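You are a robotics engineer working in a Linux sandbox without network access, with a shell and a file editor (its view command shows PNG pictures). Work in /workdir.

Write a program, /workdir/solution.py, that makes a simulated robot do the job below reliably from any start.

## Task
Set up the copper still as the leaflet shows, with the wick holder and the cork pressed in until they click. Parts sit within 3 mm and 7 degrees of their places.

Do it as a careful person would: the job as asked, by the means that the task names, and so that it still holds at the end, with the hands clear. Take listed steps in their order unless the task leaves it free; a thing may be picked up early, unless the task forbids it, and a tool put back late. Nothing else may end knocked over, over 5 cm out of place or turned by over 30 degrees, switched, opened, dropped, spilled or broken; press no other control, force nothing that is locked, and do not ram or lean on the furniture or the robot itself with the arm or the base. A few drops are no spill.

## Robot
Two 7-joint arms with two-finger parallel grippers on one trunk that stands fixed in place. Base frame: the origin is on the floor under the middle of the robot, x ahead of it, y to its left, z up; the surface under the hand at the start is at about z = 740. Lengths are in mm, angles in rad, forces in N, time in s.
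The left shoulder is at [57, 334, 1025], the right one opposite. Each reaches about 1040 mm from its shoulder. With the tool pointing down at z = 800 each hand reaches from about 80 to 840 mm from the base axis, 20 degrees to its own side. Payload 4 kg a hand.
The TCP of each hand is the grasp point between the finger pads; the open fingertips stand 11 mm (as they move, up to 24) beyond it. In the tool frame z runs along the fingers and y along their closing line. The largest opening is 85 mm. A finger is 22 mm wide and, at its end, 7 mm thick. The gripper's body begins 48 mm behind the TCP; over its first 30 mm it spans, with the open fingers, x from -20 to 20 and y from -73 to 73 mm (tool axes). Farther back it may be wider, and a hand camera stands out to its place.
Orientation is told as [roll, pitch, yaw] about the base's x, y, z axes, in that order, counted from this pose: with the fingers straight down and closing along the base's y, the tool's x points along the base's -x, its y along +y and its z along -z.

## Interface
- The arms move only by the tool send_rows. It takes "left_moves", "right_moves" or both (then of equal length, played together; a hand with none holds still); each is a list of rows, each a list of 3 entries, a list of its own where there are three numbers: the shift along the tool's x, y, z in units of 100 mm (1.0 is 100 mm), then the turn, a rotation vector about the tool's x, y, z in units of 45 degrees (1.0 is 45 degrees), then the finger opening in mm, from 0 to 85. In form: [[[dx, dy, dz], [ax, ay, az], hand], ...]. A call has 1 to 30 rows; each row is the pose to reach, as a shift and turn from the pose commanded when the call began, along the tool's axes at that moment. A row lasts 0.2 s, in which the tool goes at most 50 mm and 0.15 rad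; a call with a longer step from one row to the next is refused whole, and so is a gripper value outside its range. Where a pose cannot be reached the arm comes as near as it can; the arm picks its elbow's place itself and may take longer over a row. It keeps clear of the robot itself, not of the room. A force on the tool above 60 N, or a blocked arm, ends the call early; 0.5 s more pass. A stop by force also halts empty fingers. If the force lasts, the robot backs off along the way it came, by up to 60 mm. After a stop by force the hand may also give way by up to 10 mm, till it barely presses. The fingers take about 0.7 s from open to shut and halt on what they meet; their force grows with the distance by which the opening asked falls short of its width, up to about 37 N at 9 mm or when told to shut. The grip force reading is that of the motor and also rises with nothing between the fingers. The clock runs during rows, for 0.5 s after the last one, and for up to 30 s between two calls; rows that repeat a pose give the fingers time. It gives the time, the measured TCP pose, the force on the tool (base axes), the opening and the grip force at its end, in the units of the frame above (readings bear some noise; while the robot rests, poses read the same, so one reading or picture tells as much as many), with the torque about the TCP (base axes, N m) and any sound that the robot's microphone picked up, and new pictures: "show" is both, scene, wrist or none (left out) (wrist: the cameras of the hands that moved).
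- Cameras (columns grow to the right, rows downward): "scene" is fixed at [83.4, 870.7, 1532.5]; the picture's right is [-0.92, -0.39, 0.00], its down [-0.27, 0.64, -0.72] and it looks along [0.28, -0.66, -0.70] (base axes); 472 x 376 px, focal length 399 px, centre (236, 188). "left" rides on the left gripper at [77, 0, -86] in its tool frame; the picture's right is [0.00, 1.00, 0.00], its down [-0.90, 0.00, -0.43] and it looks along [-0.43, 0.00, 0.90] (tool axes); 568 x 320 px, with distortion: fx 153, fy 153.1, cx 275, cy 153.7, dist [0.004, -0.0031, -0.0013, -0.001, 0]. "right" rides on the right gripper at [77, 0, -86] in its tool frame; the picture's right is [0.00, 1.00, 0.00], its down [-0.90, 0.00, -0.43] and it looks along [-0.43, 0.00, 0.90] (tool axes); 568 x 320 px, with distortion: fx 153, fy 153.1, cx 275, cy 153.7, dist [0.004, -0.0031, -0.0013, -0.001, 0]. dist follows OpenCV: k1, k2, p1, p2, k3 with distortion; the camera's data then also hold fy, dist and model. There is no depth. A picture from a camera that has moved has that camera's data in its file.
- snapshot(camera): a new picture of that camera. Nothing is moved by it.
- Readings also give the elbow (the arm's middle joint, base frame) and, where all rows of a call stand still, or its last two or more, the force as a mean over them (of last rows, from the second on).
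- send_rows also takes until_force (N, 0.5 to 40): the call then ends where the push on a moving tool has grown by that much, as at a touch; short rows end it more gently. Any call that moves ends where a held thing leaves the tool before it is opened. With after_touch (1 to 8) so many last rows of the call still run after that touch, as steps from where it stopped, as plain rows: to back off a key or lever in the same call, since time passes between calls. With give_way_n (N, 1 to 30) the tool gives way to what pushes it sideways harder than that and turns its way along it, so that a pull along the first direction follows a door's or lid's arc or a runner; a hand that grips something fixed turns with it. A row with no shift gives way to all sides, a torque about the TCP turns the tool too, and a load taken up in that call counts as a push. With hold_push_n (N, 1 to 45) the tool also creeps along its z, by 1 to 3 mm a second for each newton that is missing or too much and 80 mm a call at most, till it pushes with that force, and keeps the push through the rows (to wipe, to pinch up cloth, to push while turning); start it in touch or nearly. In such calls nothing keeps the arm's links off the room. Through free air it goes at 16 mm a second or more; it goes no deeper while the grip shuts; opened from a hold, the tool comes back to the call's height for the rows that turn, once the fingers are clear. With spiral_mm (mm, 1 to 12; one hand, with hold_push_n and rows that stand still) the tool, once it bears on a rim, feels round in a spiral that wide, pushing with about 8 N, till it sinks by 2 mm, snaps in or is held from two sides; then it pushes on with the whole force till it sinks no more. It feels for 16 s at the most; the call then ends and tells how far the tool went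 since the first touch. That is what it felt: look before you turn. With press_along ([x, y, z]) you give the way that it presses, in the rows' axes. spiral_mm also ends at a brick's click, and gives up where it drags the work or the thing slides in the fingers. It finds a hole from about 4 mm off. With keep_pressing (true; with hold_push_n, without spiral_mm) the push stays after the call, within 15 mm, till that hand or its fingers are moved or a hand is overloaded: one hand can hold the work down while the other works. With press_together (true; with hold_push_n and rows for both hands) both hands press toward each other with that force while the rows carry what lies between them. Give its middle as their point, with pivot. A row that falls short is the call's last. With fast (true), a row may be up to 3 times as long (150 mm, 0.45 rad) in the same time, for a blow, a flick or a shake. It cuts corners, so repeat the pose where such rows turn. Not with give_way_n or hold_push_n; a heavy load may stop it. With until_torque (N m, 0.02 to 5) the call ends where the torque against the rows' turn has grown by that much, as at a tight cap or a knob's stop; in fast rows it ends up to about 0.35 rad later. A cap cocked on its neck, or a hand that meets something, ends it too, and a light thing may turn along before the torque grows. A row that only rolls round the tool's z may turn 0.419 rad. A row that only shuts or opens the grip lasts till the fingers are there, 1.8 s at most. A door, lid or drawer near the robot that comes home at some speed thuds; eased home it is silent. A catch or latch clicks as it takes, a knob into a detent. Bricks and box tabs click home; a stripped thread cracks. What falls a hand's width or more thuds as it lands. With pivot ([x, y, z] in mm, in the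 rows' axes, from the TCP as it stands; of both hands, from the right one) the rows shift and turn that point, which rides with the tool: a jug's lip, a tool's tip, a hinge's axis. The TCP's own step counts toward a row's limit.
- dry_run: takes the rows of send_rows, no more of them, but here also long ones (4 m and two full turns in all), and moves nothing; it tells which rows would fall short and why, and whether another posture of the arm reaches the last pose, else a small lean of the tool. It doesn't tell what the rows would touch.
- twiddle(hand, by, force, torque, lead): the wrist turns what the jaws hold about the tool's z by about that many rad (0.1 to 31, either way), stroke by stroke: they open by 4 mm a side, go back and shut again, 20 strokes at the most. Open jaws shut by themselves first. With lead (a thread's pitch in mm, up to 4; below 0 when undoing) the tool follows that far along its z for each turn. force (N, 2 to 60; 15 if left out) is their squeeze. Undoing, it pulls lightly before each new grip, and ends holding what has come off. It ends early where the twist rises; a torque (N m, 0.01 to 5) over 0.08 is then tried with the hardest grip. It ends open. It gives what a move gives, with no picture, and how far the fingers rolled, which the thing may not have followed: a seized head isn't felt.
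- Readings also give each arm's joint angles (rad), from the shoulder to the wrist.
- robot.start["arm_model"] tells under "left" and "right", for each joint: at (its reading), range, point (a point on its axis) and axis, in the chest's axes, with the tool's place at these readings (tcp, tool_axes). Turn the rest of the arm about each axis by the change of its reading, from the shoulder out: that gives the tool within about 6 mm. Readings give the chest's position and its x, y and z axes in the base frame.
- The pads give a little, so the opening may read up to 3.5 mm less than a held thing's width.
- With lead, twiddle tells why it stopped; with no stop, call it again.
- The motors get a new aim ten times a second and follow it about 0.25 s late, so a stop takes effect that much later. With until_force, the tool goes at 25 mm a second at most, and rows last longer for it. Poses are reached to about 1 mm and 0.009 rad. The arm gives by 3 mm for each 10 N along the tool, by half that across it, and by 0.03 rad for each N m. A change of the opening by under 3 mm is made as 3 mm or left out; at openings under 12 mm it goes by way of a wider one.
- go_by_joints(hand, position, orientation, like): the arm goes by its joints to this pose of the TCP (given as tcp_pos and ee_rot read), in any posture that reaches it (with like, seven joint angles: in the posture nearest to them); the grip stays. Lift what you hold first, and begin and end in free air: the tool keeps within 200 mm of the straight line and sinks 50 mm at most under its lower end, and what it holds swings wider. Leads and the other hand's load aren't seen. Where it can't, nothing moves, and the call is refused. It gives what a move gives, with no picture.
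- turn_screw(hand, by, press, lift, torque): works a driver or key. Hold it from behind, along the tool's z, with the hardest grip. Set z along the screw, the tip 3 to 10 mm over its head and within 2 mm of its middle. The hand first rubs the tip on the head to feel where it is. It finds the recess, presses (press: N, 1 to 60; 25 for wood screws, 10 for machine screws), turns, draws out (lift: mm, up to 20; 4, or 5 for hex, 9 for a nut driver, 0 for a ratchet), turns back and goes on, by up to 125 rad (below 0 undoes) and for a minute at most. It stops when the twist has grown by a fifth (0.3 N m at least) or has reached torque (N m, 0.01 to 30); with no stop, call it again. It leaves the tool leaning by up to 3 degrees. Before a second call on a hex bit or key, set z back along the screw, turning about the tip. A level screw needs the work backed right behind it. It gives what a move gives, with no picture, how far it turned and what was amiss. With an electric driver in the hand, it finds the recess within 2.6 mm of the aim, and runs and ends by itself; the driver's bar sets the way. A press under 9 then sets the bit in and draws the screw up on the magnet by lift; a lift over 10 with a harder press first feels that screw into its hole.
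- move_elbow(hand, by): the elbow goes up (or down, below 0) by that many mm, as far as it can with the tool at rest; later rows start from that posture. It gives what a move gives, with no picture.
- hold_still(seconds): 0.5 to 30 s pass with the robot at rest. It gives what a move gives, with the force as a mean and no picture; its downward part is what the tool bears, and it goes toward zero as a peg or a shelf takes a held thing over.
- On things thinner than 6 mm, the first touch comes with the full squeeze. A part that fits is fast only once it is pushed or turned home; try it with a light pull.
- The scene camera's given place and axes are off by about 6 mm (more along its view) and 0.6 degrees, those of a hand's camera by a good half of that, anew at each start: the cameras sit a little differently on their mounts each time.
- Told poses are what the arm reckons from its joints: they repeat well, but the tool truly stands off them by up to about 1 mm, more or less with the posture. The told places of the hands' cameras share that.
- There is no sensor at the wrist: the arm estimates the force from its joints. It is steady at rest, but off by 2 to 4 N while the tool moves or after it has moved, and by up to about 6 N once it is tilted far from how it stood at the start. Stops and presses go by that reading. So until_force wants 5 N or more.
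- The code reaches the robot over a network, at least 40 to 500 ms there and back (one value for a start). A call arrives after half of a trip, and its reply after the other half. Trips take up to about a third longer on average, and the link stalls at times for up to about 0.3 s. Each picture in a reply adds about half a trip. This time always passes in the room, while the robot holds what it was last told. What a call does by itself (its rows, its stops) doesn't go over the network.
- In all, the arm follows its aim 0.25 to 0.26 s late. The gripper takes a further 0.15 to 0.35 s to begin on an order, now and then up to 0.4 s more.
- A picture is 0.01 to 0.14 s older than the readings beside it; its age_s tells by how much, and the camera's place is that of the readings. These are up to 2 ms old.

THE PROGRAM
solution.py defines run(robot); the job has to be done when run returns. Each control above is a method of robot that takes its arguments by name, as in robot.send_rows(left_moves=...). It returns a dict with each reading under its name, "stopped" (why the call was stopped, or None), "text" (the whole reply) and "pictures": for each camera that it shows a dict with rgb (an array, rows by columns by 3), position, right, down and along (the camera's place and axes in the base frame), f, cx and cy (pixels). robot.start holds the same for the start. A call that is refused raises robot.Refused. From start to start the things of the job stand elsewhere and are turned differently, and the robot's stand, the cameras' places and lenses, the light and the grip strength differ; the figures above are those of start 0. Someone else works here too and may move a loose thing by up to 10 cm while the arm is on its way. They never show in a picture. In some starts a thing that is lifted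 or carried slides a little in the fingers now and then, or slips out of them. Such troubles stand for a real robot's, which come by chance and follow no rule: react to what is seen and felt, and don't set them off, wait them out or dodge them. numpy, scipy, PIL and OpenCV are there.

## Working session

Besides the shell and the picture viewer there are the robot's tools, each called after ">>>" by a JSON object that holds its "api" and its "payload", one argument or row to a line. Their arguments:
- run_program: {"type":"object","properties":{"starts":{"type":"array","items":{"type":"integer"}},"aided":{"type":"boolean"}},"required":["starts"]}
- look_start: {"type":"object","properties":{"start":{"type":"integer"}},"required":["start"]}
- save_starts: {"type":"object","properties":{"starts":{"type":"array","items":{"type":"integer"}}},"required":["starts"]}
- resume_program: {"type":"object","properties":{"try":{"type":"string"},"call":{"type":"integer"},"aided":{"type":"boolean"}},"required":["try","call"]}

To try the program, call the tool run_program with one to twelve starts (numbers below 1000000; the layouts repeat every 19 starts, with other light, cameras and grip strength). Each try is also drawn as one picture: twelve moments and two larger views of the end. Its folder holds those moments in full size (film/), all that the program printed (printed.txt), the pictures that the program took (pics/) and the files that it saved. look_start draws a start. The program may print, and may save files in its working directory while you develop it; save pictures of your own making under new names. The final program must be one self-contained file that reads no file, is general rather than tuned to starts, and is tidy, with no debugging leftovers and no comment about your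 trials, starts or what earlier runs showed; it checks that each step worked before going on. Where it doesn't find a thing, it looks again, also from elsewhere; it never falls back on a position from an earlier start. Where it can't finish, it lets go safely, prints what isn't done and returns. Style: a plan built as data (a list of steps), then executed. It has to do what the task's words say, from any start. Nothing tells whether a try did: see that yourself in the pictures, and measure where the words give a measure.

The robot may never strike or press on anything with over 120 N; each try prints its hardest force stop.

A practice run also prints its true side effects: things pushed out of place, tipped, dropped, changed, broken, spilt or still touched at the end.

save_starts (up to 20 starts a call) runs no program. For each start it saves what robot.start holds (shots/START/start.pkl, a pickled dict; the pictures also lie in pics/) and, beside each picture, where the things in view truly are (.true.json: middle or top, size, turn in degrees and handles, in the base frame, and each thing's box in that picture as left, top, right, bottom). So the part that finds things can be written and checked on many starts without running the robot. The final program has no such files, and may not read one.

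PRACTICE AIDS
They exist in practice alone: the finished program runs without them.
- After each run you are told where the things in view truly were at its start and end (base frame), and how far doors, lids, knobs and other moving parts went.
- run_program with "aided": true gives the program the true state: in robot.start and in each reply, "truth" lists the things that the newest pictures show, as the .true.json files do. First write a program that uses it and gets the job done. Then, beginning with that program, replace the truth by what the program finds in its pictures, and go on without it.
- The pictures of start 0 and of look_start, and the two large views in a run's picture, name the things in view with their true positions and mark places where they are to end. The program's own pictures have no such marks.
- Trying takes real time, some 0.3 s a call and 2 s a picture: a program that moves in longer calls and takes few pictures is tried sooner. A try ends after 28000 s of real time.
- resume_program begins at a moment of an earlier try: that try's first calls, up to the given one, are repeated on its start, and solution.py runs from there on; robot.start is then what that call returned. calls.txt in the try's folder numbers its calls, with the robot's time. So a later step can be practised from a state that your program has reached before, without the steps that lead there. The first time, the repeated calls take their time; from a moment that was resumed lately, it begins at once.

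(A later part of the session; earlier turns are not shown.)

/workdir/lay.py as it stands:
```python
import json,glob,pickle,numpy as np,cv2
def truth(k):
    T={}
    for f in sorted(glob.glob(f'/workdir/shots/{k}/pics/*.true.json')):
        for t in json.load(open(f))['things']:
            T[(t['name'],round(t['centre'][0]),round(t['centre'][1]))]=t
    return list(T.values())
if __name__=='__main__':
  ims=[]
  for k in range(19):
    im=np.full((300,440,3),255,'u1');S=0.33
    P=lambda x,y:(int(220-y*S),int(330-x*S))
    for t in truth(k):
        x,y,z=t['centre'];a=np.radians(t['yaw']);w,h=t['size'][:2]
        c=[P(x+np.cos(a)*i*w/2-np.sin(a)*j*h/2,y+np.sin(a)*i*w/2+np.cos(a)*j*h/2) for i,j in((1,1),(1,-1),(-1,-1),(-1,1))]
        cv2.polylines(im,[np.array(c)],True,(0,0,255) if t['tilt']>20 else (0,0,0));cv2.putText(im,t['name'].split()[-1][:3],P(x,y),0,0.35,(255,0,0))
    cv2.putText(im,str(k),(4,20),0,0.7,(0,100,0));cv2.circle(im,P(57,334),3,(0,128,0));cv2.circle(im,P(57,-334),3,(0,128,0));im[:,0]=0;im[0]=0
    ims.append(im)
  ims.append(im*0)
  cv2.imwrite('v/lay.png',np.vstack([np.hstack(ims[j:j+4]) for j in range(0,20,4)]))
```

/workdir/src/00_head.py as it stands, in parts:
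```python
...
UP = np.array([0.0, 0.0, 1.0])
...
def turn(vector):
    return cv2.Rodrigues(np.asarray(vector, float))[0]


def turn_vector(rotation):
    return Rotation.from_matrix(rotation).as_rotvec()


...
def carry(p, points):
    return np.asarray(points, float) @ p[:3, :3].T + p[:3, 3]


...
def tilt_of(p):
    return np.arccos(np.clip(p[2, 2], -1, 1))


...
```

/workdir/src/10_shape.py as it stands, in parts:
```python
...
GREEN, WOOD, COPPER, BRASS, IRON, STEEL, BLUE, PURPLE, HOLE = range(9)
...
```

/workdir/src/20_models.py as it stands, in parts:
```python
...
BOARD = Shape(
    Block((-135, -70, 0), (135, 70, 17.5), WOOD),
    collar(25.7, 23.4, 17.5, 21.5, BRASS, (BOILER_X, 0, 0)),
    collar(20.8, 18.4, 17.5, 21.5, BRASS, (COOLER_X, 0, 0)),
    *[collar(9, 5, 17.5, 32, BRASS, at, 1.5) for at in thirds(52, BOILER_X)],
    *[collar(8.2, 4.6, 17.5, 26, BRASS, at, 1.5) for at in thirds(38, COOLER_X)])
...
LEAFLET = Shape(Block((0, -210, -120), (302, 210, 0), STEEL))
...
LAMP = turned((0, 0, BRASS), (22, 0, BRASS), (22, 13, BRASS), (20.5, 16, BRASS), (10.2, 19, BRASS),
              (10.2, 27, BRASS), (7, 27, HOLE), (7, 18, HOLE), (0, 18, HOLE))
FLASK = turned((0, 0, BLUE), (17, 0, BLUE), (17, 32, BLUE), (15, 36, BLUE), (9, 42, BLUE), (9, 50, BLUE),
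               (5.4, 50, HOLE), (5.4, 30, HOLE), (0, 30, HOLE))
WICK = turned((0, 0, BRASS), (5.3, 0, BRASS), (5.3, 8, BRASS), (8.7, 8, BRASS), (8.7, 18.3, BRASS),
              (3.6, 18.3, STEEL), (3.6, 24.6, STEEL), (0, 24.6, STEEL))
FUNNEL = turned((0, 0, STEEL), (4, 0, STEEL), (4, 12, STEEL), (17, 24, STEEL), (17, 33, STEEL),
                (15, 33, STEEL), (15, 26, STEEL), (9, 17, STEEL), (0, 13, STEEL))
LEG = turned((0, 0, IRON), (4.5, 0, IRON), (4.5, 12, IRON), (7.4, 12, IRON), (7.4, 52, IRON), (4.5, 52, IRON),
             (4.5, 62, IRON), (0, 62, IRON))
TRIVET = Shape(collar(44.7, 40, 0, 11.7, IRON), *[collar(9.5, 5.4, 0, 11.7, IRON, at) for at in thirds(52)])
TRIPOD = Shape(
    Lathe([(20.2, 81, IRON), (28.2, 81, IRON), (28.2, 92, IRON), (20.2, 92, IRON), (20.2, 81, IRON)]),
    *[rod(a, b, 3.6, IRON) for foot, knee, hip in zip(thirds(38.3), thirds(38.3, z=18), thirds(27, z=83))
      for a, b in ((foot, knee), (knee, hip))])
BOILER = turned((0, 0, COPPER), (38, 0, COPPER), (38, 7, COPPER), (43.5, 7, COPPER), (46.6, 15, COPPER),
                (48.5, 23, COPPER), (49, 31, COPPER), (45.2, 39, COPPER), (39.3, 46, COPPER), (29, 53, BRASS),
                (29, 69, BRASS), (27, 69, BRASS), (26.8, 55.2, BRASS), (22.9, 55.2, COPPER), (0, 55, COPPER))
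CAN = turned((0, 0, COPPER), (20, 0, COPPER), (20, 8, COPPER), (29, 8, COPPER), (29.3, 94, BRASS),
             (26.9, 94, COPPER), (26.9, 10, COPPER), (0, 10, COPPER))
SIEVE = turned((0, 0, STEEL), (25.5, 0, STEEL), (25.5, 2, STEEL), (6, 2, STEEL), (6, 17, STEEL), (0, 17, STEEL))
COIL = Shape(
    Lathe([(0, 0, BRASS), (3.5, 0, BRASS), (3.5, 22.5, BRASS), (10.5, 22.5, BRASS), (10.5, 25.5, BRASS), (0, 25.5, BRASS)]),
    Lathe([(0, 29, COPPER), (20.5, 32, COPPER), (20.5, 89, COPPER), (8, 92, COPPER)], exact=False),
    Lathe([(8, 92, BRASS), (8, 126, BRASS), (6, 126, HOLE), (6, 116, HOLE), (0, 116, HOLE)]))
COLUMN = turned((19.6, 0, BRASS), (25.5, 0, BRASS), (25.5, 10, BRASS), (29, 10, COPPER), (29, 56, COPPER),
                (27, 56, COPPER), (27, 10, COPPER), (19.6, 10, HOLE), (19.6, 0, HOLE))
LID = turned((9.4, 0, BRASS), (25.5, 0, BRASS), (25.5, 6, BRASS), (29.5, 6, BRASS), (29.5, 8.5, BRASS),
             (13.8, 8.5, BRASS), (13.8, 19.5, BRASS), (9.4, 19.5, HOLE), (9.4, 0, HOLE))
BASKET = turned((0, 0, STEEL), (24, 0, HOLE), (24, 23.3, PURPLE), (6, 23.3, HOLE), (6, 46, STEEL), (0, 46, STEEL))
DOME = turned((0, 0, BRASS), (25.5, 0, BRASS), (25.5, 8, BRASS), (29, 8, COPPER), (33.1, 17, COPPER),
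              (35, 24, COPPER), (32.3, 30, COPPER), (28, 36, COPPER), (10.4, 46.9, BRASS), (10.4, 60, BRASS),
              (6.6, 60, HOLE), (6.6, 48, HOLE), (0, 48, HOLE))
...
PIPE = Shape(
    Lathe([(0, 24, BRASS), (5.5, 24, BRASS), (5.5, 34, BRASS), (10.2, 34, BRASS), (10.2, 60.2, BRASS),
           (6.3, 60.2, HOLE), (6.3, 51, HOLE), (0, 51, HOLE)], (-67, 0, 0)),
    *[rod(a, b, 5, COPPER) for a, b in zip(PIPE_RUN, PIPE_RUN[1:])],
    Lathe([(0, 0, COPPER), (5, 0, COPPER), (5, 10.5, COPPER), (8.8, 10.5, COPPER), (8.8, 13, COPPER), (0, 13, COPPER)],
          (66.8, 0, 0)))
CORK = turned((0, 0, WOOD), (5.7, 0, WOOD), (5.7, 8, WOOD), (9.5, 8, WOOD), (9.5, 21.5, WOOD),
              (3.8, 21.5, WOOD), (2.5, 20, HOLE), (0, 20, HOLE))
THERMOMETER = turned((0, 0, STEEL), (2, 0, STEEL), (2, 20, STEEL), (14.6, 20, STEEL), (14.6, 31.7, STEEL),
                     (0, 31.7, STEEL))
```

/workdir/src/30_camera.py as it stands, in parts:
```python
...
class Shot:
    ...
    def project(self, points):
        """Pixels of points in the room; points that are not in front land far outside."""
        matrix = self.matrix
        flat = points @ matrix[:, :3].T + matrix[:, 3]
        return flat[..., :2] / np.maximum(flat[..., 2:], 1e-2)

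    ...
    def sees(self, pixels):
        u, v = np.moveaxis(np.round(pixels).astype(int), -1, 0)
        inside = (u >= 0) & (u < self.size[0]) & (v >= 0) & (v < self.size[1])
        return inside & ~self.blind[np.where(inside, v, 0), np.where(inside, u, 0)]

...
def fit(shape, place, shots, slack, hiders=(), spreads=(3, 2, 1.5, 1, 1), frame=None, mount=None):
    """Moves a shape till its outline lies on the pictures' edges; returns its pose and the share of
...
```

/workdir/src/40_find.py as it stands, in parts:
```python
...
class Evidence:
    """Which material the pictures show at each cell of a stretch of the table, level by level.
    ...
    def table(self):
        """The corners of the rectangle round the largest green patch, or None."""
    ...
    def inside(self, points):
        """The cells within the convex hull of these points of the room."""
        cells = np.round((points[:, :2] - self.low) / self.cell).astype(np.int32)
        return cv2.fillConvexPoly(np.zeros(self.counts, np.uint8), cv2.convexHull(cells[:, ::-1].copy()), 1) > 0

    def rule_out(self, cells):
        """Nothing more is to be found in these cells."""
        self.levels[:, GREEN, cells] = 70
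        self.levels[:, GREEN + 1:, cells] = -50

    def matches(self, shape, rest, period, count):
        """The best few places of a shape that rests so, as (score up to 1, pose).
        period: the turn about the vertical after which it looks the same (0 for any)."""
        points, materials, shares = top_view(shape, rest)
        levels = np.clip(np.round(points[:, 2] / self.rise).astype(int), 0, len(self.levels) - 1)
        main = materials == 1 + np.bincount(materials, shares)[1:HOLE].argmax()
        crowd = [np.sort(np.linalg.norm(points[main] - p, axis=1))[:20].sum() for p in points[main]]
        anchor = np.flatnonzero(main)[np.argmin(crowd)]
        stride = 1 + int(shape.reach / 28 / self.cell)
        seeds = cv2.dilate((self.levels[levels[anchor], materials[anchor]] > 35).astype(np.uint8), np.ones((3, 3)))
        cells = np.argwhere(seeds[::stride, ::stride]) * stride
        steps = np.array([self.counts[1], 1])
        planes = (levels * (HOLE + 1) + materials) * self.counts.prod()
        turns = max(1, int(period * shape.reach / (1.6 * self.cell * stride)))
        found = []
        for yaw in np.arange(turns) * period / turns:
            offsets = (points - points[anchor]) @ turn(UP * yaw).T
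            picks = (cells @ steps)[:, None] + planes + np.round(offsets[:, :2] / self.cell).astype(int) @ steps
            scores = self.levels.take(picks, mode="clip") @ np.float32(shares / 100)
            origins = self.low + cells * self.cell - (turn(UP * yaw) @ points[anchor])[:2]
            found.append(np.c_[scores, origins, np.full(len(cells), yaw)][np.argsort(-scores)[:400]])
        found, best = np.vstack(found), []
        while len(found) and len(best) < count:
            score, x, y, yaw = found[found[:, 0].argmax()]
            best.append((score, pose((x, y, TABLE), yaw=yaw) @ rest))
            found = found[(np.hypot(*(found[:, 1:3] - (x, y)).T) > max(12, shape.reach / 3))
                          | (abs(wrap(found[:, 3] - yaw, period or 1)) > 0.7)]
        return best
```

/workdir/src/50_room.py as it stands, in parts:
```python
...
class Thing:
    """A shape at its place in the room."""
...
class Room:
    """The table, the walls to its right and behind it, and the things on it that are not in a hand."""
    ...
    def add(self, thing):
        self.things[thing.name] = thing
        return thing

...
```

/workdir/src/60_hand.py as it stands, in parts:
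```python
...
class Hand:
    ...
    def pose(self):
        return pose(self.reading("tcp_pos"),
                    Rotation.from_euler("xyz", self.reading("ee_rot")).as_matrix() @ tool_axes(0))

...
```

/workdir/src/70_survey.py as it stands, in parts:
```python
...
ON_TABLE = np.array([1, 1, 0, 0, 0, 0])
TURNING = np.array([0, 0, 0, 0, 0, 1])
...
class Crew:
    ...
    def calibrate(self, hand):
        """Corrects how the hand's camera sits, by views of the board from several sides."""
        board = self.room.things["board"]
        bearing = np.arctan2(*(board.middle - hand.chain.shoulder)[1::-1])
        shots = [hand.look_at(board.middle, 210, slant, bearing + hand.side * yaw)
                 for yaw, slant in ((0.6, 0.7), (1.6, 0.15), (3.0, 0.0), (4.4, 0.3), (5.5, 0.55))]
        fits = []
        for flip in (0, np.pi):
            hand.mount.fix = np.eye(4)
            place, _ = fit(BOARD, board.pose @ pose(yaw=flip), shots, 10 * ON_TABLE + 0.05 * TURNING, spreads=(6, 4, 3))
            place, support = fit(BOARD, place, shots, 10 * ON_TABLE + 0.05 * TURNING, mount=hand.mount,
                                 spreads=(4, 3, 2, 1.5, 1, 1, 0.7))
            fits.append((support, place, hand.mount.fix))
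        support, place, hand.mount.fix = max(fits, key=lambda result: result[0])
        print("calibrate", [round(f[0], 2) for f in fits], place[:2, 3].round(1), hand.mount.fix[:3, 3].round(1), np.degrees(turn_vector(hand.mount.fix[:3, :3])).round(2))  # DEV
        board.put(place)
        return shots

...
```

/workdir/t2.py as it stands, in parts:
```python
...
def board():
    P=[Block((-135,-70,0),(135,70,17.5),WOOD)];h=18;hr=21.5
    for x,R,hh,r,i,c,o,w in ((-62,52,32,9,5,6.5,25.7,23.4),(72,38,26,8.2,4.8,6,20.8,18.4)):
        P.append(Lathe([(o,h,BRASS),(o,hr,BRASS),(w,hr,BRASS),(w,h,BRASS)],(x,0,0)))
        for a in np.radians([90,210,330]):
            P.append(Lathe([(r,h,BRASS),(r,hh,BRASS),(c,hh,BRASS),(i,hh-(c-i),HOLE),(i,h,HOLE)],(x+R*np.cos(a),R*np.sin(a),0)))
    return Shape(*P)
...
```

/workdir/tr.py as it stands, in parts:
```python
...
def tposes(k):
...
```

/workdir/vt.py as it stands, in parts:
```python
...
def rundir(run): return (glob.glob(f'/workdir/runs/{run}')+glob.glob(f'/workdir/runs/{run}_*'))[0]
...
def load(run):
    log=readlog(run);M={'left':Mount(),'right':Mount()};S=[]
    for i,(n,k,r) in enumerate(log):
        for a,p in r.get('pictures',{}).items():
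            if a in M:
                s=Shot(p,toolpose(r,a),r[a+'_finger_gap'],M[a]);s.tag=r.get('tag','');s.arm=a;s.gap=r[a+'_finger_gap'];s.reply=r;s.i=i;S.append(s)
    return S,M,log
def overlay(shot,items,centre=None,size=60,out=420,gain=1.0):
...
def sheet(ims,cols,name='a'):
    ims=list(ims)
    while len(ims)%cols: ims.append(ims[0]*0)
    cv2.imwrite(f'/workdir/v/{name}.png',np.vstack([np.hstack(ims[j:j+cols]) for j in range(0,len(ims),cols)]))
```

```bash
cd /workdir && cat > t9.py <<'E'
from vt import *
run=sys.argv[1]
S,M,log=load(run);fx,tb,ps=pickle.load(open(rundir(run)+'/room.pkl','rb'))
for a in M: M[a].fix=fx[a]
C=[s for s in S if s.tag=='cal']
sheet([overlay(s,[(BOARD,ps['board'])],size=240,out=320) for s in C],5)
E
python3 t9.py 011_start16
```

```text
(no output)
```

View /workdir/v/a.png

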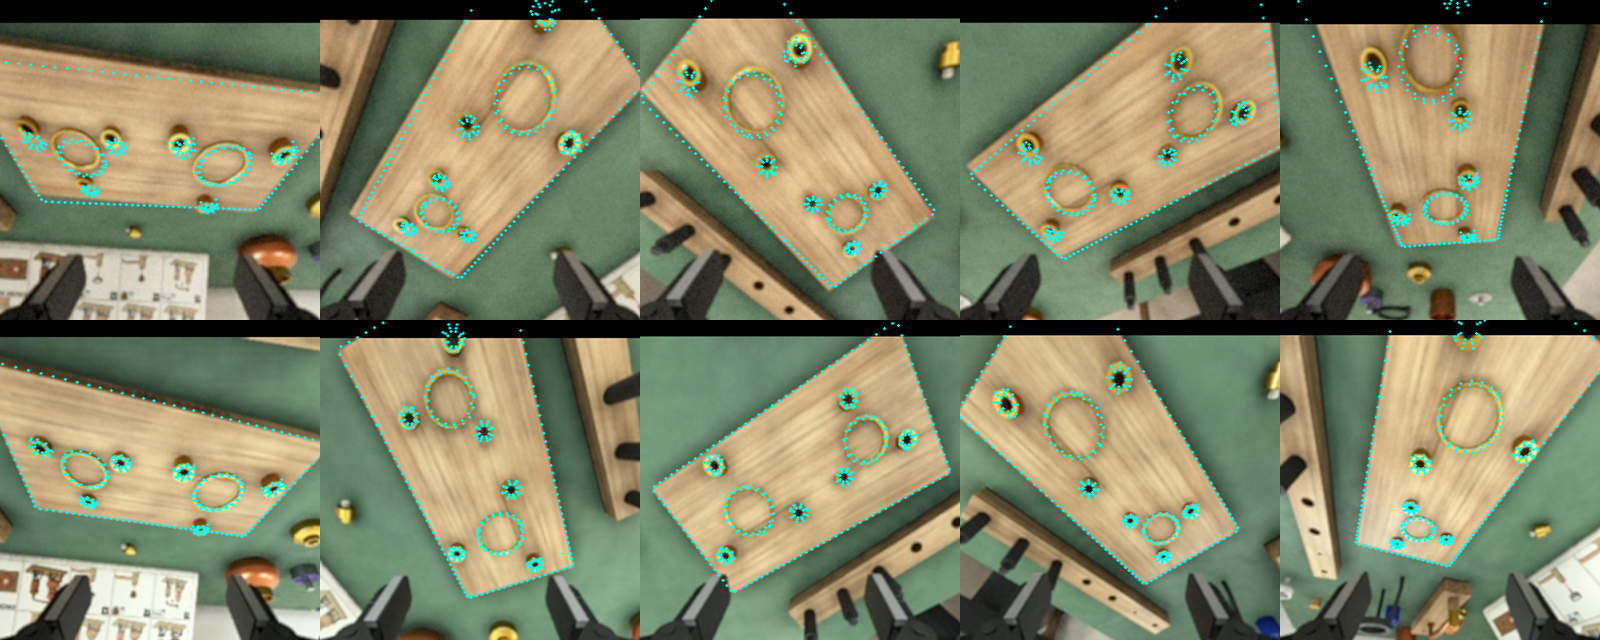

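```bash
cd /workdir && cat > t9.py <<'E'
from vt import *
RUNS=[glob.glob(f'/workdir/runs/0[01][019]_start{k}')[-1].split('/')[-1] for k in range(19)]
RUNS=['009_start%d'%k if k in(0,8) else ('010_start%d' if k<11 else '011_start%d')%k for k in range(19)]
if __name__=='__main__':
  for run in [RUNS[k] for k in (16,2,1)]:
    S,M,log=load(run);fx,tb,ps=pickle.load(open(rundir(run)+'/room.pkl','rb'))
    for a in M:
        C=[s for s in S if s.tag=='cal' and s.arm==a]
        for start in [(0,0,0),(0,0,10),(0,0,-10),(0,6,0),(0,-6,0),(6,0,0),(-6,0,0)]:
            M[a].fix=pose(start);t=time.time()
            pl,su=fit(BOARD,ps['board'],C,10*ON_TABLE+.05*TURNING,mount=M[a],spreads=(9,7,6,5,4,3,2,1.5,1,1,.7))
            print(run,a,start,round(su,2),pl[:2,3],M[a].fix[:3,3],np.degrees(turn_vector(M[a].fix[:3,:3])),round(time.time()-t,1))
E
python3 t9.py
```

```text
011_start16 left (0, 0, 0) 0.71 [579.78  88.67] [ 3.81  0.11 -7.95] [-0.14 -0.1   0.25] 0.6
011_start16 left (0, 0, 10) 0.7 [579.78  88.68] [ 3.82  0.15 -7.95] [-0.13 -0.11  0.26] 0.6
011_start16 left (0, 0, -10) 0.71 [579.77  88.67] [ 3.81  0.09 -7.97] [-0.14 -0.11  0.27] 0.5
011_start16 left (0, 6, 0) 0.71 [579.78  88.68] [ 3.8   0.15 -7.95] [-0.13 -0.1   0.26] 0.6
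011_start16 left (0, -6, 0) 0.7 [579.77  88.67] [ 3.78  0.07 -7.98] [-0.15 -0.09  0.26] 0.6
011_start16 left (6, 0, 0) 0.71 [579.78  88.67] [ 3.8   0.11 -7.95] [-0.14 -0.1   0.27] 0.6
011_start16 left (-6, 0, 0) 0.71 [579.78  88.67] [ 3.78  0.11 -7.95] [-0.14 -0.1   0.26] 0.6
011_start16 right (0, 0, 0) 0.66 [579.15  86.6 ] [2.78 3.78 4.84] [-0.73 -0.35 -0.02] 0.6
011_start16 right (0, 0, 10) 0.65 [579.15  86.59] [2.83 3.78 4.84] [-0.73 -0.36 -0.02] 0.6
011_start16 right (0, 0, -10) 0.66 [579.15  86.63] [2.84 3.73 4.85] [-0.74 -0.37  0.01] 0.6
011_start16 right (0, 6, 0) 0.66 [579.15  86.59] [2.8  3.78 4.84] [-0.73 -0.35 -0.03] 0.6
011_start16 right (0, -6, 0) 0.65 [579.14  86.65] [2.87 3.75 4.86] [-0.73 -0.39  0.04] 0.6
011_start16 right (6, 0, 0) 0.66 [579.15  86.6 ] [2.86 3.75 4.84] [-0.74 -0.36 -0.02] 0.6
011_start16 right (-6, 0, 0) 0.65 [579.15  86.61] [2.81 3.75 4.85] [-0.74 -0.37  0.01] 0.5
010_start2 left (0, 0, 0) 0.7 [533.61  39.58] [  3.39   2.87 -10.6 ] [-0.11 -0.41 -0.03] 0.5
010_start2 left (0, 0, 10) 0.7 [533.61  39.58] [  3.38   2.89 -10.59] [-0.11 -0.41 -0.02] 0.5
010_start2 left (0, 0, -10) 0.7 [533.61  39.58] [  3.4    2.85 -10.6 ] [-0.11 -0.41 -0.03] 0.5
010_start2 left (0, 6, 0) 0.7 [533.61  39.58] [  3.4    2.9  -10.59] [-0.11 -0.41 -0.03] 0.5
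010_start2 left (0, -6, 0) 0.7 [533.61  39.58] [  3.39   2.85 -10.6 ] [-0.12 -0.41 -0.02] 0.5
010_start2 left (6, 0, 0) 0.7 [533.61  39.58] [  3.39   2.86 -10.6 ] [-0.11 -0.41 -0.02] 0.5
010_start2 left (-6, 0, 0) 0.7 [533.61  39.59] [  3.35   2.88 -10.59] [-0.11 -0.39 -0.04] 0.5
010_start2 right (0, 0, 0) 0.72 [532.6   39.43] [ 2.61 -2.87  0.66] [-0.16  0.3  -0.4 ] 0.5
010_start2 right (0, 0, 10) 0.72 [532.6   39.43] [ 2.62 -2.88  0.66] [-0.16  0.3  -0.39] 0.5
010_start2 right (0, 0, -10) 0.72 [532.6   39.43] [ 2.62 -2.89  0.66] [-0.16  0.3  -0.39] 0.5
010_start2 right (0, 6, 0) 0.72 [532.6   39.43] [ 2.63 -2.88  0.66] [-0.16  0.3  -0.4 ] 0.5
010_start2 right (0, -6, 0) 0.72 [532.6   39.43] [ 2.63 -2.89  0.66] [-0.16  0.3  -0.39] 0.5
010_start2 right (6, 0, 0) 0.72 [532.6   39.43] [ 2.66 -2.88  0.66] [-0.16  0.29 -0.39] 0.5
010_start2 right (-6, 0, 0) 0.72 [532.6   39.43] [ 2.61 -2.88  0.66] [-0.16  0.31 -0.4 ] 0.5
010_start1 left (0, 0, 0) 0.71 [498.67  19.87] [ 1.99  0.84 -8.09] [-0.23 -0.19 -0.14] 0.5
010_start1 left (0, 0, 10) 0.72 [498.67  19.87] [ 1.94  0.86 -8.08] [-0.22 -0.18 -0.14] 0.5
010_start1 left (0, 0, -10) 0.72 [498.67  19.87] [ 1.94  0.85 -8.09] [-0.22 -0.17 -0.15] 0.5
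010_start1 left (0, 6, 0) 0.71 [498.67  19.87] [ 1.94  0.88 -8.08] [-0.22 -0.17 -0.16] 0.5
010_start1 left (0, -6, 0) 0.71 [498.67  19.86] [ 1.95  0.84 -8.09] [-0.23 -0.17 -0.15] 0.5
010_start1 left (6, 0, 0) 0.71 [498.67  19.87] [ 1.94  0.85 -8.08] [-0.22 -0.17 -0.16] 0.5
010_start1 left (-6, 0, 0) 0.71 [498.67  19.86] [ 1.93  0.84 -8.1 ] [-0.23 -0.17 -0.15] 0.5
010_start1 right (0, 0, 0) 0.68 [498.88  20.8 ] [ 0.11 -0.32  2.48] [ 0.16 -0.05  0.03] 0.5
010_start1 right (0, 0, 10) 0.68 [498.88  20.79] [ 0.12 -0.28  2.5 ] [ 0.18 -0.06  0.04] 0.5
010_start1 right (0, 0, -10) 0.68 [498.87  20.79] [ 0.11 -0.29  2.48] [ 0.17 -0.06  0.04] 0.5
010_start1 right (0, 6, 0) 0.68 [498.88  20.78] [ 0.13 -0.26  2.48] [ 0.18 -0.07  0.05] 0.5
010_start1 right (0, -6, 0) 0.68 [498.88  20.79] [ 0.09 -0.31  2.48] [ 0.17 -0.05  0.04] 0.6
010_start1 right (6, 0, 0) 0.68 [498.87  20.79] [ 0.15 -0.3   2.48] [ 0.17 -0.07  0.04] 0.6
010_start1 right (-6, 0, 0) 0.68 [498.87  20.79] [ 0.11 -0.29  2.48] [ 0.17 -0.06  0.04] 0.5
```

```bash
cd /workdir && python3 - <<'E'
import re
p='src/70_survey.py';s=open(p).read()
s=s.replace('''            place, _ = fit(BOARD, board.pose @ pose(yaw=flip), shots, 10 * ON_TABLE + 0.05 * TURNING, spreads=(6, 4, 3))
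            place, support = fit(BOARD, place, shots, 10 * ON_TABLE + 0.05 * TURNING, mount=hand.mount,
                                 spreads=(4, 3, 2, 1.5, 1, 1, 0.7))
''','''            place, support = fit(BOARD, board.pose @ pose(yaw=flip), shots, 10 * ON_TABLE + 0.05 * TURNING,
                                 mount=hand.mount, spreads=(9, 7, 6, 5, 4, 3, 2, 1.5, 1, 1, 0.7))
''')
open(p,'w').write(s)
E
cat > sv.py <<'E'
# survey data with recomputed calibration
from vt import *
import os
RUNS=['009_start%d'%k if k in(0,8) else ('010_start%d' if k<11 else '011_start%d')%k for k in range(19)]
def survey(k):
    run=RUNS[k];S,M,log=load(run);f=rundir(run)+'/room2.pkl'
    if not os.path.exists(f):
        fx,tb,ps=pickle.load(open(rundir(run)+'/room.pkl','rb'))
        for a in ('right','left'):
            C=[s for s in S if s.tag=='cal' and s.arm==a]
            ps['board'],su=fit(BOARD,ps['board'],C,10*ON_TABLE+.05*TURNING,mount=M[a],spreads=(9,7,6,5,4,3,2,1.5,1,1,.7));fx[a]=M[a].fix
        pickle.dump((fx,tb,ps),open(f,'wb'))
    fx,tb,ps=pickle.load(open(f,'rb'))
    for a in M: M[a].fix=fx[a]
    room=Room(tb);room.add(Thing('leaflet',LEAFLET,ps['leaflet'],8));room.add(Thing('board',BOARD,ps['board']))
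    return S,room,log
if __name__=='__main__':
    ims=[]
    for k in range(19): S,room,log=survey(k)
    for k in (5,16):
        S,room,log=survey(k);t=time.time()
        ev=Evidence([s for s in S if s.tag in('cal','scan')],room.table.min(0),room.table.max(0),2.5,100,[th.body.points for th in room.things.values()]);print(time.time()-t)
        pal=np.array([(60,130,60),(110,160,210),(40,80,200),(30,210,230),(70,70,70),(230,230,230),(220,80,20),(200,60,160),(0,0,0)])
        L=np.maximum(ev.levels[3],0)/100.
        ims.append(cv2.resize(np.clip(np.tensordot(L,pal,(0,0)),0,255).astype('u1')[::-1,::-1],(1440,840))[200:])
    sheet(ims,1)
E
python3 sv.py
```

```text
4.152212381362915
4.3167195320129395
```

View /workdir/v/a.png

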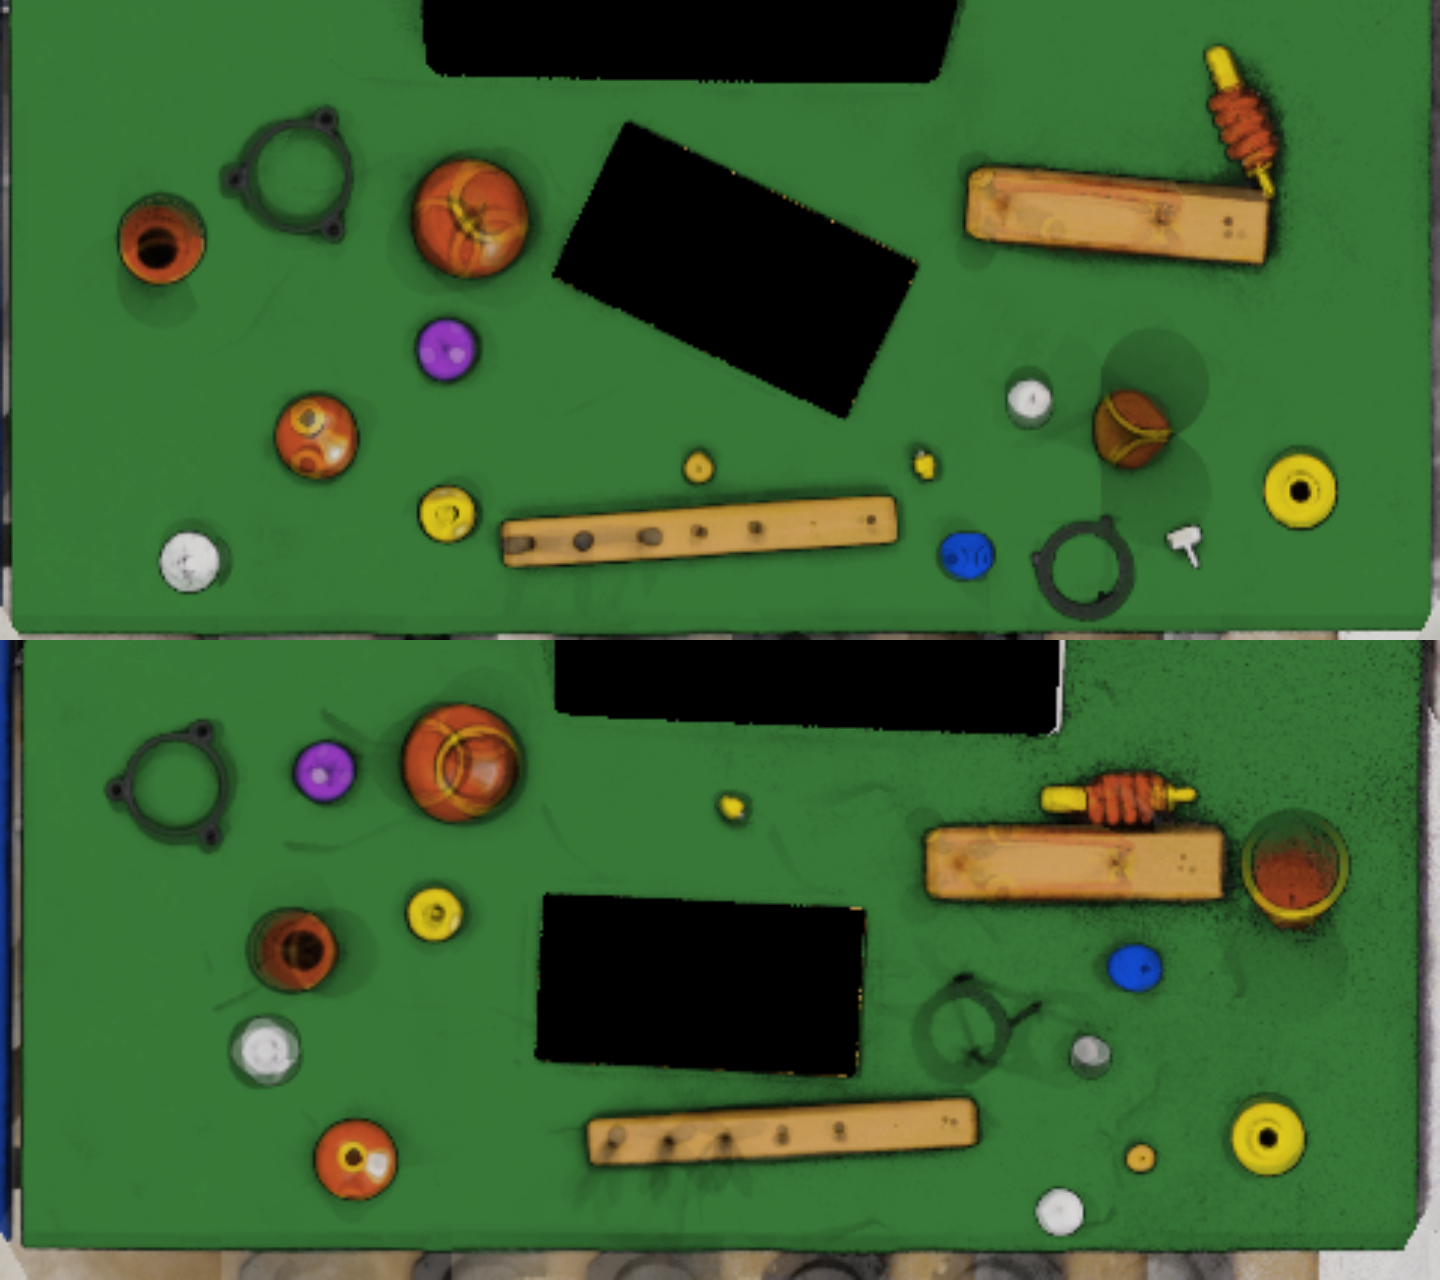

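```bash
cd /workdir && cat > src/45_kit.py <<'E'


# ---------------------------------------------------------------- the parts

def rests_of(shape):
    """The poses in which a shape can rest on a flat top, the upright one first."""
    points, middle = shape.points, shape.points.mean(0)
    if len(shape.lathes) == 1 or shape is COIL:
        ways = [np.array([np.sin(a), 0, -np.cos(a)]) for a in np.radians(np.arange(0, 181, 2))]
        points = np.c_[np.hypot(*points[:, :2].T), 0 * points[:, 1], points[:, 2]]
        points, middle = np.vstack([points, points * (-1, 1, 1)]), middle * UP
        heights = ((points - middle) @ np.transpose(ways)).max(0)
        padded = np.r_[heights[1], heights, heights[-2]]
        downs = [way for way, a, b, c in zip(ways, padded, padded[1:], padded[2:]) if a > b <= c]
    else:
        downs = [-UP, UP]
    rests = []
    for down in downs:
        rotation = turn([0, np.arctan2(down[0], -down[2]), 0])
        rests.append(pose(-UP * (points @ rotation.T)[:, 2].min(), rotation))
    return rests


@dataclass
class Kind:
    """period: the turn about its own axis after which it looks the same (0 for any)."""
    shape: Shape
    period: float = 0.0

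    def __post_init__(self):
        self.rests = rests_of(self.shape)

    def period_at(self, rest):
        return self.period if abs(rest[2, 2]) > 0.99 else 2 * np.pi


THIRD = 2 * np.pi / 3
KINDS = {"boiler": Kind(BOILER), "coil": Kind(COIL), "dome": Kind(DOME), "can": Kind(CAN), "column": Kind(COLUMN),
         "trivet": Kind(TRIVET, THIRD), "tripod": Kind(TRIPOD, THIRD), "basket": Kind(BASKET), "flask": Kind(FLASK),
         "lid": Kind(LID), "lamp": Kind(LAMP), "sieve": Kind(SIEVE), "funnel": Kind(FUNNEL),
         "thermometer": Kind(THERMOMETER), "wick holder": Kind(WICK), "cork": Kind(CORK),
         "leg": Kind(LEG), "pipe": Kind(PIPE, 2 * np.pi)}
E
cat > t10.py <<'E'
from sv import *
from tr import tposes
for n,k in KINDS.items(): print(n,[(round(np.degrees(tilt_of(r))),round(r[2,3],1)) for r in k.rests])
def near_shots(S,p,n=4):
    sc=[]
    for s in S:
        d=p-s.eye
        if s.sees(s.project(p)): sc.append((np.linalg.norm(d)*(1+0.5*np.hypot(*d[:2])/-d[2]),id(s),s))
    return [x[2] for x in sorted(sc)[:n]]
out={}
for k in range(19):
    S,room,log=survey(k);t=time.time();S=[s for s in S if s.tag in('cal','scan')]
    ev=Evidence(S,room.table.min(0),room.table.max(0),2.5,100,[th.body.points for th in room.things.values()])
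    ev.rule_out(~ev.inside(room.table.mean(0)+(room.table-room.table.mean(0))*.97))
    res={}
    for n,kd in list(KINDS.items())[:-2]:
        for ri,rest in enumerate(kd.rests):
            for sc,pl in ev.matches(kd.shape,rest,kd.period_at(rest),3):
                if sc<0.3: continue
                p2,su=fit(kd.shape,pl,near_shots(S,carry(pl,kd.shape.middle),3),4*ON_TABLE+.2*TURNING,spreads=(2,1.5,1))
                res.setdefault(n,[]).append((sc,su,ri,p2))
    out[k]=res;print(k,round(time.time()-t),flush=True)
    pickle.dump(out,open('cands.pkl','wb'))
    if k>=5: break
E
timeout 560 python3 t10.py
```

```text
boiler [(0, np.float64(-0.0)), (52, np.float64(30.0)), (78, np.float64(42.7)), (118, np.float64(58.2)), (180, np.float64(69.0))]
coil [(0, np.float64(-0.0)), (90, np.float64(20.5)), (180, np.float64(126.0))]
dome [(0, np.float64(-0.0)), (66, np.float64(23.3)), (126, np.float64(43.8)), (180, np.float64(60.0))]
can [(0, np.float64(-0.0)), (90, np.float64(29.3)), (180, np.float64(94.0))]
column [(0, np.float64(-0.0)), (90, np.float64(29.0)), (180, np.float64(56.0))]
trivet [(0, np.float64(-0.0)), (180, np.float64(11.7))]
tripod [(0, np.float64(-0.0)), (180, np.float64(92.0))]
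basket [(0, np.float64(-0.0)), (90, np.float64(24.0)), (128, np.float64(33.3)), (180, np.float64(46.0))]
flask [(0, np.float64(-0.0)), (90, np.float64(17.0)), (180, np.float64(50.0))]
lid [(0, np.float64(-0.0)), (90, np.float64(29.5)), (180, np.float64(19.5))]
lamp [(0, np.float64(-0.0)), (90, np.float64(22.0)), (134, np.float64(26.1)), (180, np.float64(27.0))]
sieve [(0, np.float64(-0.0)), (144, np.float64(17.3)), (180, np.float64(17.0))]
funnel [(0, np.float64(-0.0)), (62, np.float64(3.7)), (180, np.float64(33.0))]
thermometer [(0, np.float64(-0.0)), (58, np.float64(1.8)), (90, np.float64(14.6)), (180, np.float64(31.7))]
wick holder [(0, np.float64(-0.0)), (90, np.float64(8.7)), (128, np.float64(18.1)), (180, np.float64(24.6))]
cork [(0, np.float64(-0.0)), (90, np.float64(9.5)), (180, np.float64(21.5))]
leg [(0, np.float64(-0.0)), (90, np.float64(7.4)), (180, np.float64(62.0))]
pipe [(0, np.float64(-0.0)), (180, np.float64(60.2))]Traceback (most recent call last):
  File "/workdir/t10.py", line 18, in <module>
    for sc,pl in ev.matches(kd.shape,rest,kd.period_at(rest),3):
                 ~~~~~~~~~~^^^^^^^^^^^^^^^^^^^^^^^^^^^^^^^^^^^^
  File "/workdir/src/40_find.py", line 117, in matches
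    anchor = np.flatnonzero(main)[np.argmin(crowd)]
                                  ~~~~~~~~~^^^^^^^
    return _wrapfunc(a, 'argmin', axis=axis, out=out, **kwds)
    return _wrapit(obj, method, *args, **kwds)
    result = getattr(arr, method)(*args, **kwds)
ValueError: attempt to get argmin of an empty sequence
```

```bash
cd /workdir && python3 - <<'E'
p='src/40_find.py';s=open(p).read()
s=s.replace("main = materials == 1 + np.bincount(materials, shares)[1:HOLE].argmax()","main = materials == np.bincount(materials, shares * np.where(materials == HOLE, 0.05, materials != GREEN)).argmax()")
open(p,'w').write(s)
E
sed -i 's/^for n,k in KINDS.*//' t10.py; timeout 560 python3 t10.py; python3 - <<'E'
import pickle,numpy as np
from tr import *
out=pickle.load(open('/workdir/cands.pkl','rb'))
for n in out[0]:
    print(n)
    for k in list(out)[:3]:
        T=[p for m,sh,p in tposes(k) if m==n]
        c=sorted(out[k].get(n,[]),key=lambda c:-c[0]-c[1])[:4]
        print('  ',k,' | '.join(f"{sc:.2f} {su:.2f} r{ri} "+(f"d{np.linalg.norm(carry(p,KINDS[n].shape.middle)[:2]-carry(T[0],KINDS[n].shape.middle)[:2]):.1f}" if T else f"{p[0,3]:.0f},{p[1,3]:.0f}") for sc,su,ri,p in c))
E
```

```text
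0 30
1 29
2 26
3 27
4 31
5 33
boiler
   0 0.58 0.61 r0 d1.3 | 0.48 0.25 r3 d7.4 | 0.51 0.23 r4 d7.1 | 0.48 0.25 r3 d4.4
   1 0.53 0.56 r0 d1.0 | 0.40 0.31 r1 d3.0 | 0.47 0.23 r4 d6.0 | 0.41 0.28 r2 d11.3
   2 0.54 0.54 r0 d0.5 | 0.46 0.29 r3 d607.5 | 0.45 0.27 r1 d605.8 | 0.46 0.24 r1 d607.6
coil
   0 0.55 0.29 r0 d647.3 | 0.57 0.27 r0 d672.0 | 0.53 0.29 r0 d592.8 | 0.52 0.29 r2 d653.0
   1 0.58 0.54 r1 d1.8 | 0.62 0.37 r1 d9.0 | 0.53 0.27 r0 d424.6 | 0.54 0.24 r2 d420.1
   2 0.55 0.50 r1 d1.7 | 0.52 0.42 r1 d1.9 | 0.41 0.35 r2 d683.3 | 0.46 0.27 r0 d752.6
dome
   0 0.61 0.58 r0 d0.8 | 0.55 0.36 r1 d185.1 | 0.53 0.34 r1 d181.4 | 0.54 0.30 r1 d193.2
   1 0.65 0.48 r0 d0.7 | 0.52 0.30 r0 d267.1 | 0.48 0.33 r2 d15.7 | 0.49 0.31 r0 d199.6
   2 0.53 0.52 r0 d1.5 | 0.50 0.35 r1 d167.9 | 0.49 0.36 r1 d174.3 | 0.44 0.41 r2 d11.5
can
   0 0.56 0.39 r2 d5.7 | 0.56 0.28 r1 d577.5 | 0.58 0.24 r1 d581.7 | 0.47 0.33 r0 d607.5
   1 0.52 0.29 r1 d588.5 | 0.53 0.27 r1 d582.4 | 0.49 0.29 r2 d713.6 | 0.53 0.22 r1 d687.1
   2 0.41 0.58 r0 d0.4 | 0.49 0.32 r2 d7.6 | 0.43 0.31 r0 d55.6 | 0.49 0.24 r1 d613.5
column
   0 0.57 0.34 r1 d3.8 | 0.57 0.31 r1 d3.3 | 0.57 0.29 r1 d1.5 | 0.47 0.32 r0 d116.4
   1 0.42 0.61 r0 d0.5 | 0.55 0.32 r1 d266.2 | 0.51 0.34 r0 d267.3 | 0.54 0.27 r1 d260.7
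   2 0.40 0.61 r0 d1.6 | 0.53 0.33 r1 d0.2 | 0.53 0.33 r1 d3.2 | 0.53 0.33 r1 d3.2
trivet
   0 0.55 0.54 r0 d14.7 | 0.42 0.41 r1 d14.8 | 0.37 0.39 r0 d10.6 | 0.30 0.17 r1 d4.8
   1 0.57 0.46 r0 d1.3 | 0.42 0.35 r1 d0.6 | 0.36 0.33 r0 d5.9 | 0.33 0.18 r1 d4.8
   2 0.54 0.46 r0 d15.6 | 0.44 0.34 r1 d17.2 | 0.37 0.35 r0 d10.5 | 0.37 0.20 r1 d7.5
tripod
   0 0.55 0.76 r0 d11.4 | 0.52 0.38 r0 d5.6 | 0.38 0.07 r0 d714.3
   1 0.52 0.49 r0 d12.7 | 0.47 0.29 r0 d9.4 | 0.37 0.12 r0 d476.6
   2 0.55 0.70 r0 d12.5 | 0.52 0.33 r0 d8.4 | 0.42 0.05 r0 d633.2
basket
   0 0.66 0.65 r0 d0.8 | 0.77 0.10 r3 d434.6 | 0.77 0.07 r3 d435.4 | 0.77 0.07 r3 d436.7
   1 0.65 0.62 r0 d0.4 | 0.49 0.35 r2 d550.4 | 0.48 0.33 r0 d12.4 | 0.62 0.19 r3 d532.7
   2 0.64 0.59 r0 d0.9 | 0.69 0.09 r3 d909.8 | 0.69 0.08 r3 d893.9 | 0.69 0.08 r3 d922.5
flask
   0 0.65 0.32 r2 d11.8 | 0.63 0.30 r2 d20.4 | 0.52 0.36 r0 d19.3 | 0.61 0.26 r2 d32.9
   1 0.73 0.41 r0 d1.9 | 0.76 0.29 r2 d6.2 | 0.67 0.32 r1 d1.6 | 0.65 0.27 r1 d0.8
   2 0.68 0.66 r0 d1.3 | 0.67 0.31 r1 d2.4 | 0.67 0.27 r1 d1.5 | 0.67 0.25 r1 d1.2
lid
   0 0.69 0.84 r0 469,-382 | 0.68 0.45 r2 468,-381 | 0.49 0.29 r0 480,-380 | 0.55 0.23 r1 470,-372
   1 0.69 0.69 r0 359,-448 | 0.67 0.37 r2 361,-449 | 0.58 0.29 r0 366,-444 | 0.56 0.24 r2 361,-441
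   2 0.71 0.77 r0 401,-488 | 0.68 0.40 r2 402,-486 | 0.55 0.26 r0 412,-486 | 0.58 0.23 r1 400,-476
lamp
   0 0.68 0.75 r0 d0.6 | 0.64 0.45 r2 d4.1 | 0.64 0.43 r2 d4.4 | 0.63 0.41 r2 d6.0
   1 0.65 0.70 r0 d1.2 | 0.62 0.40 r2 d5.7 | 0.60 0.39 r2 d5.3 | 0.59 0.30 r3 d8.2
   2 0.65 0.67 r0 d1.4 | 0.63 0.40 r2 d10.9 | 0.58 0.39 r3 d3.0 | 0.60 0.35 r3 d888.6
sieve
   0 0.76 0.70 r0 d0.9 | 0.67 0.45 r1 d3.0 | 0.64 0.44 r2 d3.3 | 0.69 0.37 r1 d10.6
   1 0.82 0.69 r0 d1.5 | 0.68 0.52 r1 d1.5 | 0.75 0.44 r2 d2.3 | 0.69 0.47 r1 d2.3
   2 0.82 0.60 r0 d1.2 | 0.74 0.40 r2 d3.9 | 0.70 0.38 r1 d9.2 | 0.73 0.32 r1 d10.6
funnel
   0 0.75 0.79 r0 d1.2 | 0.68 0.41 r2 d368.4 | 0.70 0.33 r0 d372.5 | 0.66 0.35 r1 d364.4
   1 0.76 0.59 r0 d2.2 | 0.66 0.38 r1 d9.7 | 0.67 0.36 r1 d723.8 | 0.66 0.32 r1 d7.9
   2 0.71 0.70 r0 d1.0 | 0.68 0.33 r1 d718.5 | 0.68 0.32 r2 d722.8 | 0.68 0.31 r1 d726.4
thermometer
   0 0.68 0.78 r0 400,46 | 0.77 0.68 r0 391,-21 | 0.74 0.46 r2 403,-7 | 0.72 0.44 r2 387,-38
   1 0.77 0.58 r0 369,-193 | 0.73 0.39 r1 392,-190 | 0.64 0.48 r0 368,-185 | 0.71 0.40 r1 390,-203
   2 0.71 0.66 r0 476,-458 | 0.69 0.40 r1 370,233 | 0.70 0.36 r2 488,-441 | 0.69 0.35 r1 498,-454
wick holder
   0 0.60 0.59 r1 306,269 | 0.66 0.44 r3 314,-257 | 0.58 0.45 r0 318,-256 | 0.63 0.39 r2 466,-358
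   1 0.65 0.59 r1 302,155 | 0.64 0.36 r2 646,100 | 0.66 0.33 r3 641,115 | 0.67 0.30 r3 643,102
   2 0.70 0.62 r1 427,-254 | 0.63 0.51 r3 432,-262 | 0.57 0.49 r0 432,-262 | 0.65 0.40 r1 433,-272
cork
   0 0.51 0.30 r1 255,29 | 0.51 0.29 r0 283,229 | 0.50 0.30 r0 283,127 | 0.50 0.27 r2 264,39
   1 0.48 0.22 r1 361,-54 | 0.47 0.21 r2 348,133 | 0.47 0.19 r0 366,24 | 0.47 0.18 r0 367,132
   2 0.49 0.30 r0 381,127 | 0.48 0.27 r1 382,142 | 0.48 0.23 r0 384,76 | 0.50 0.18 r0 382,90
```

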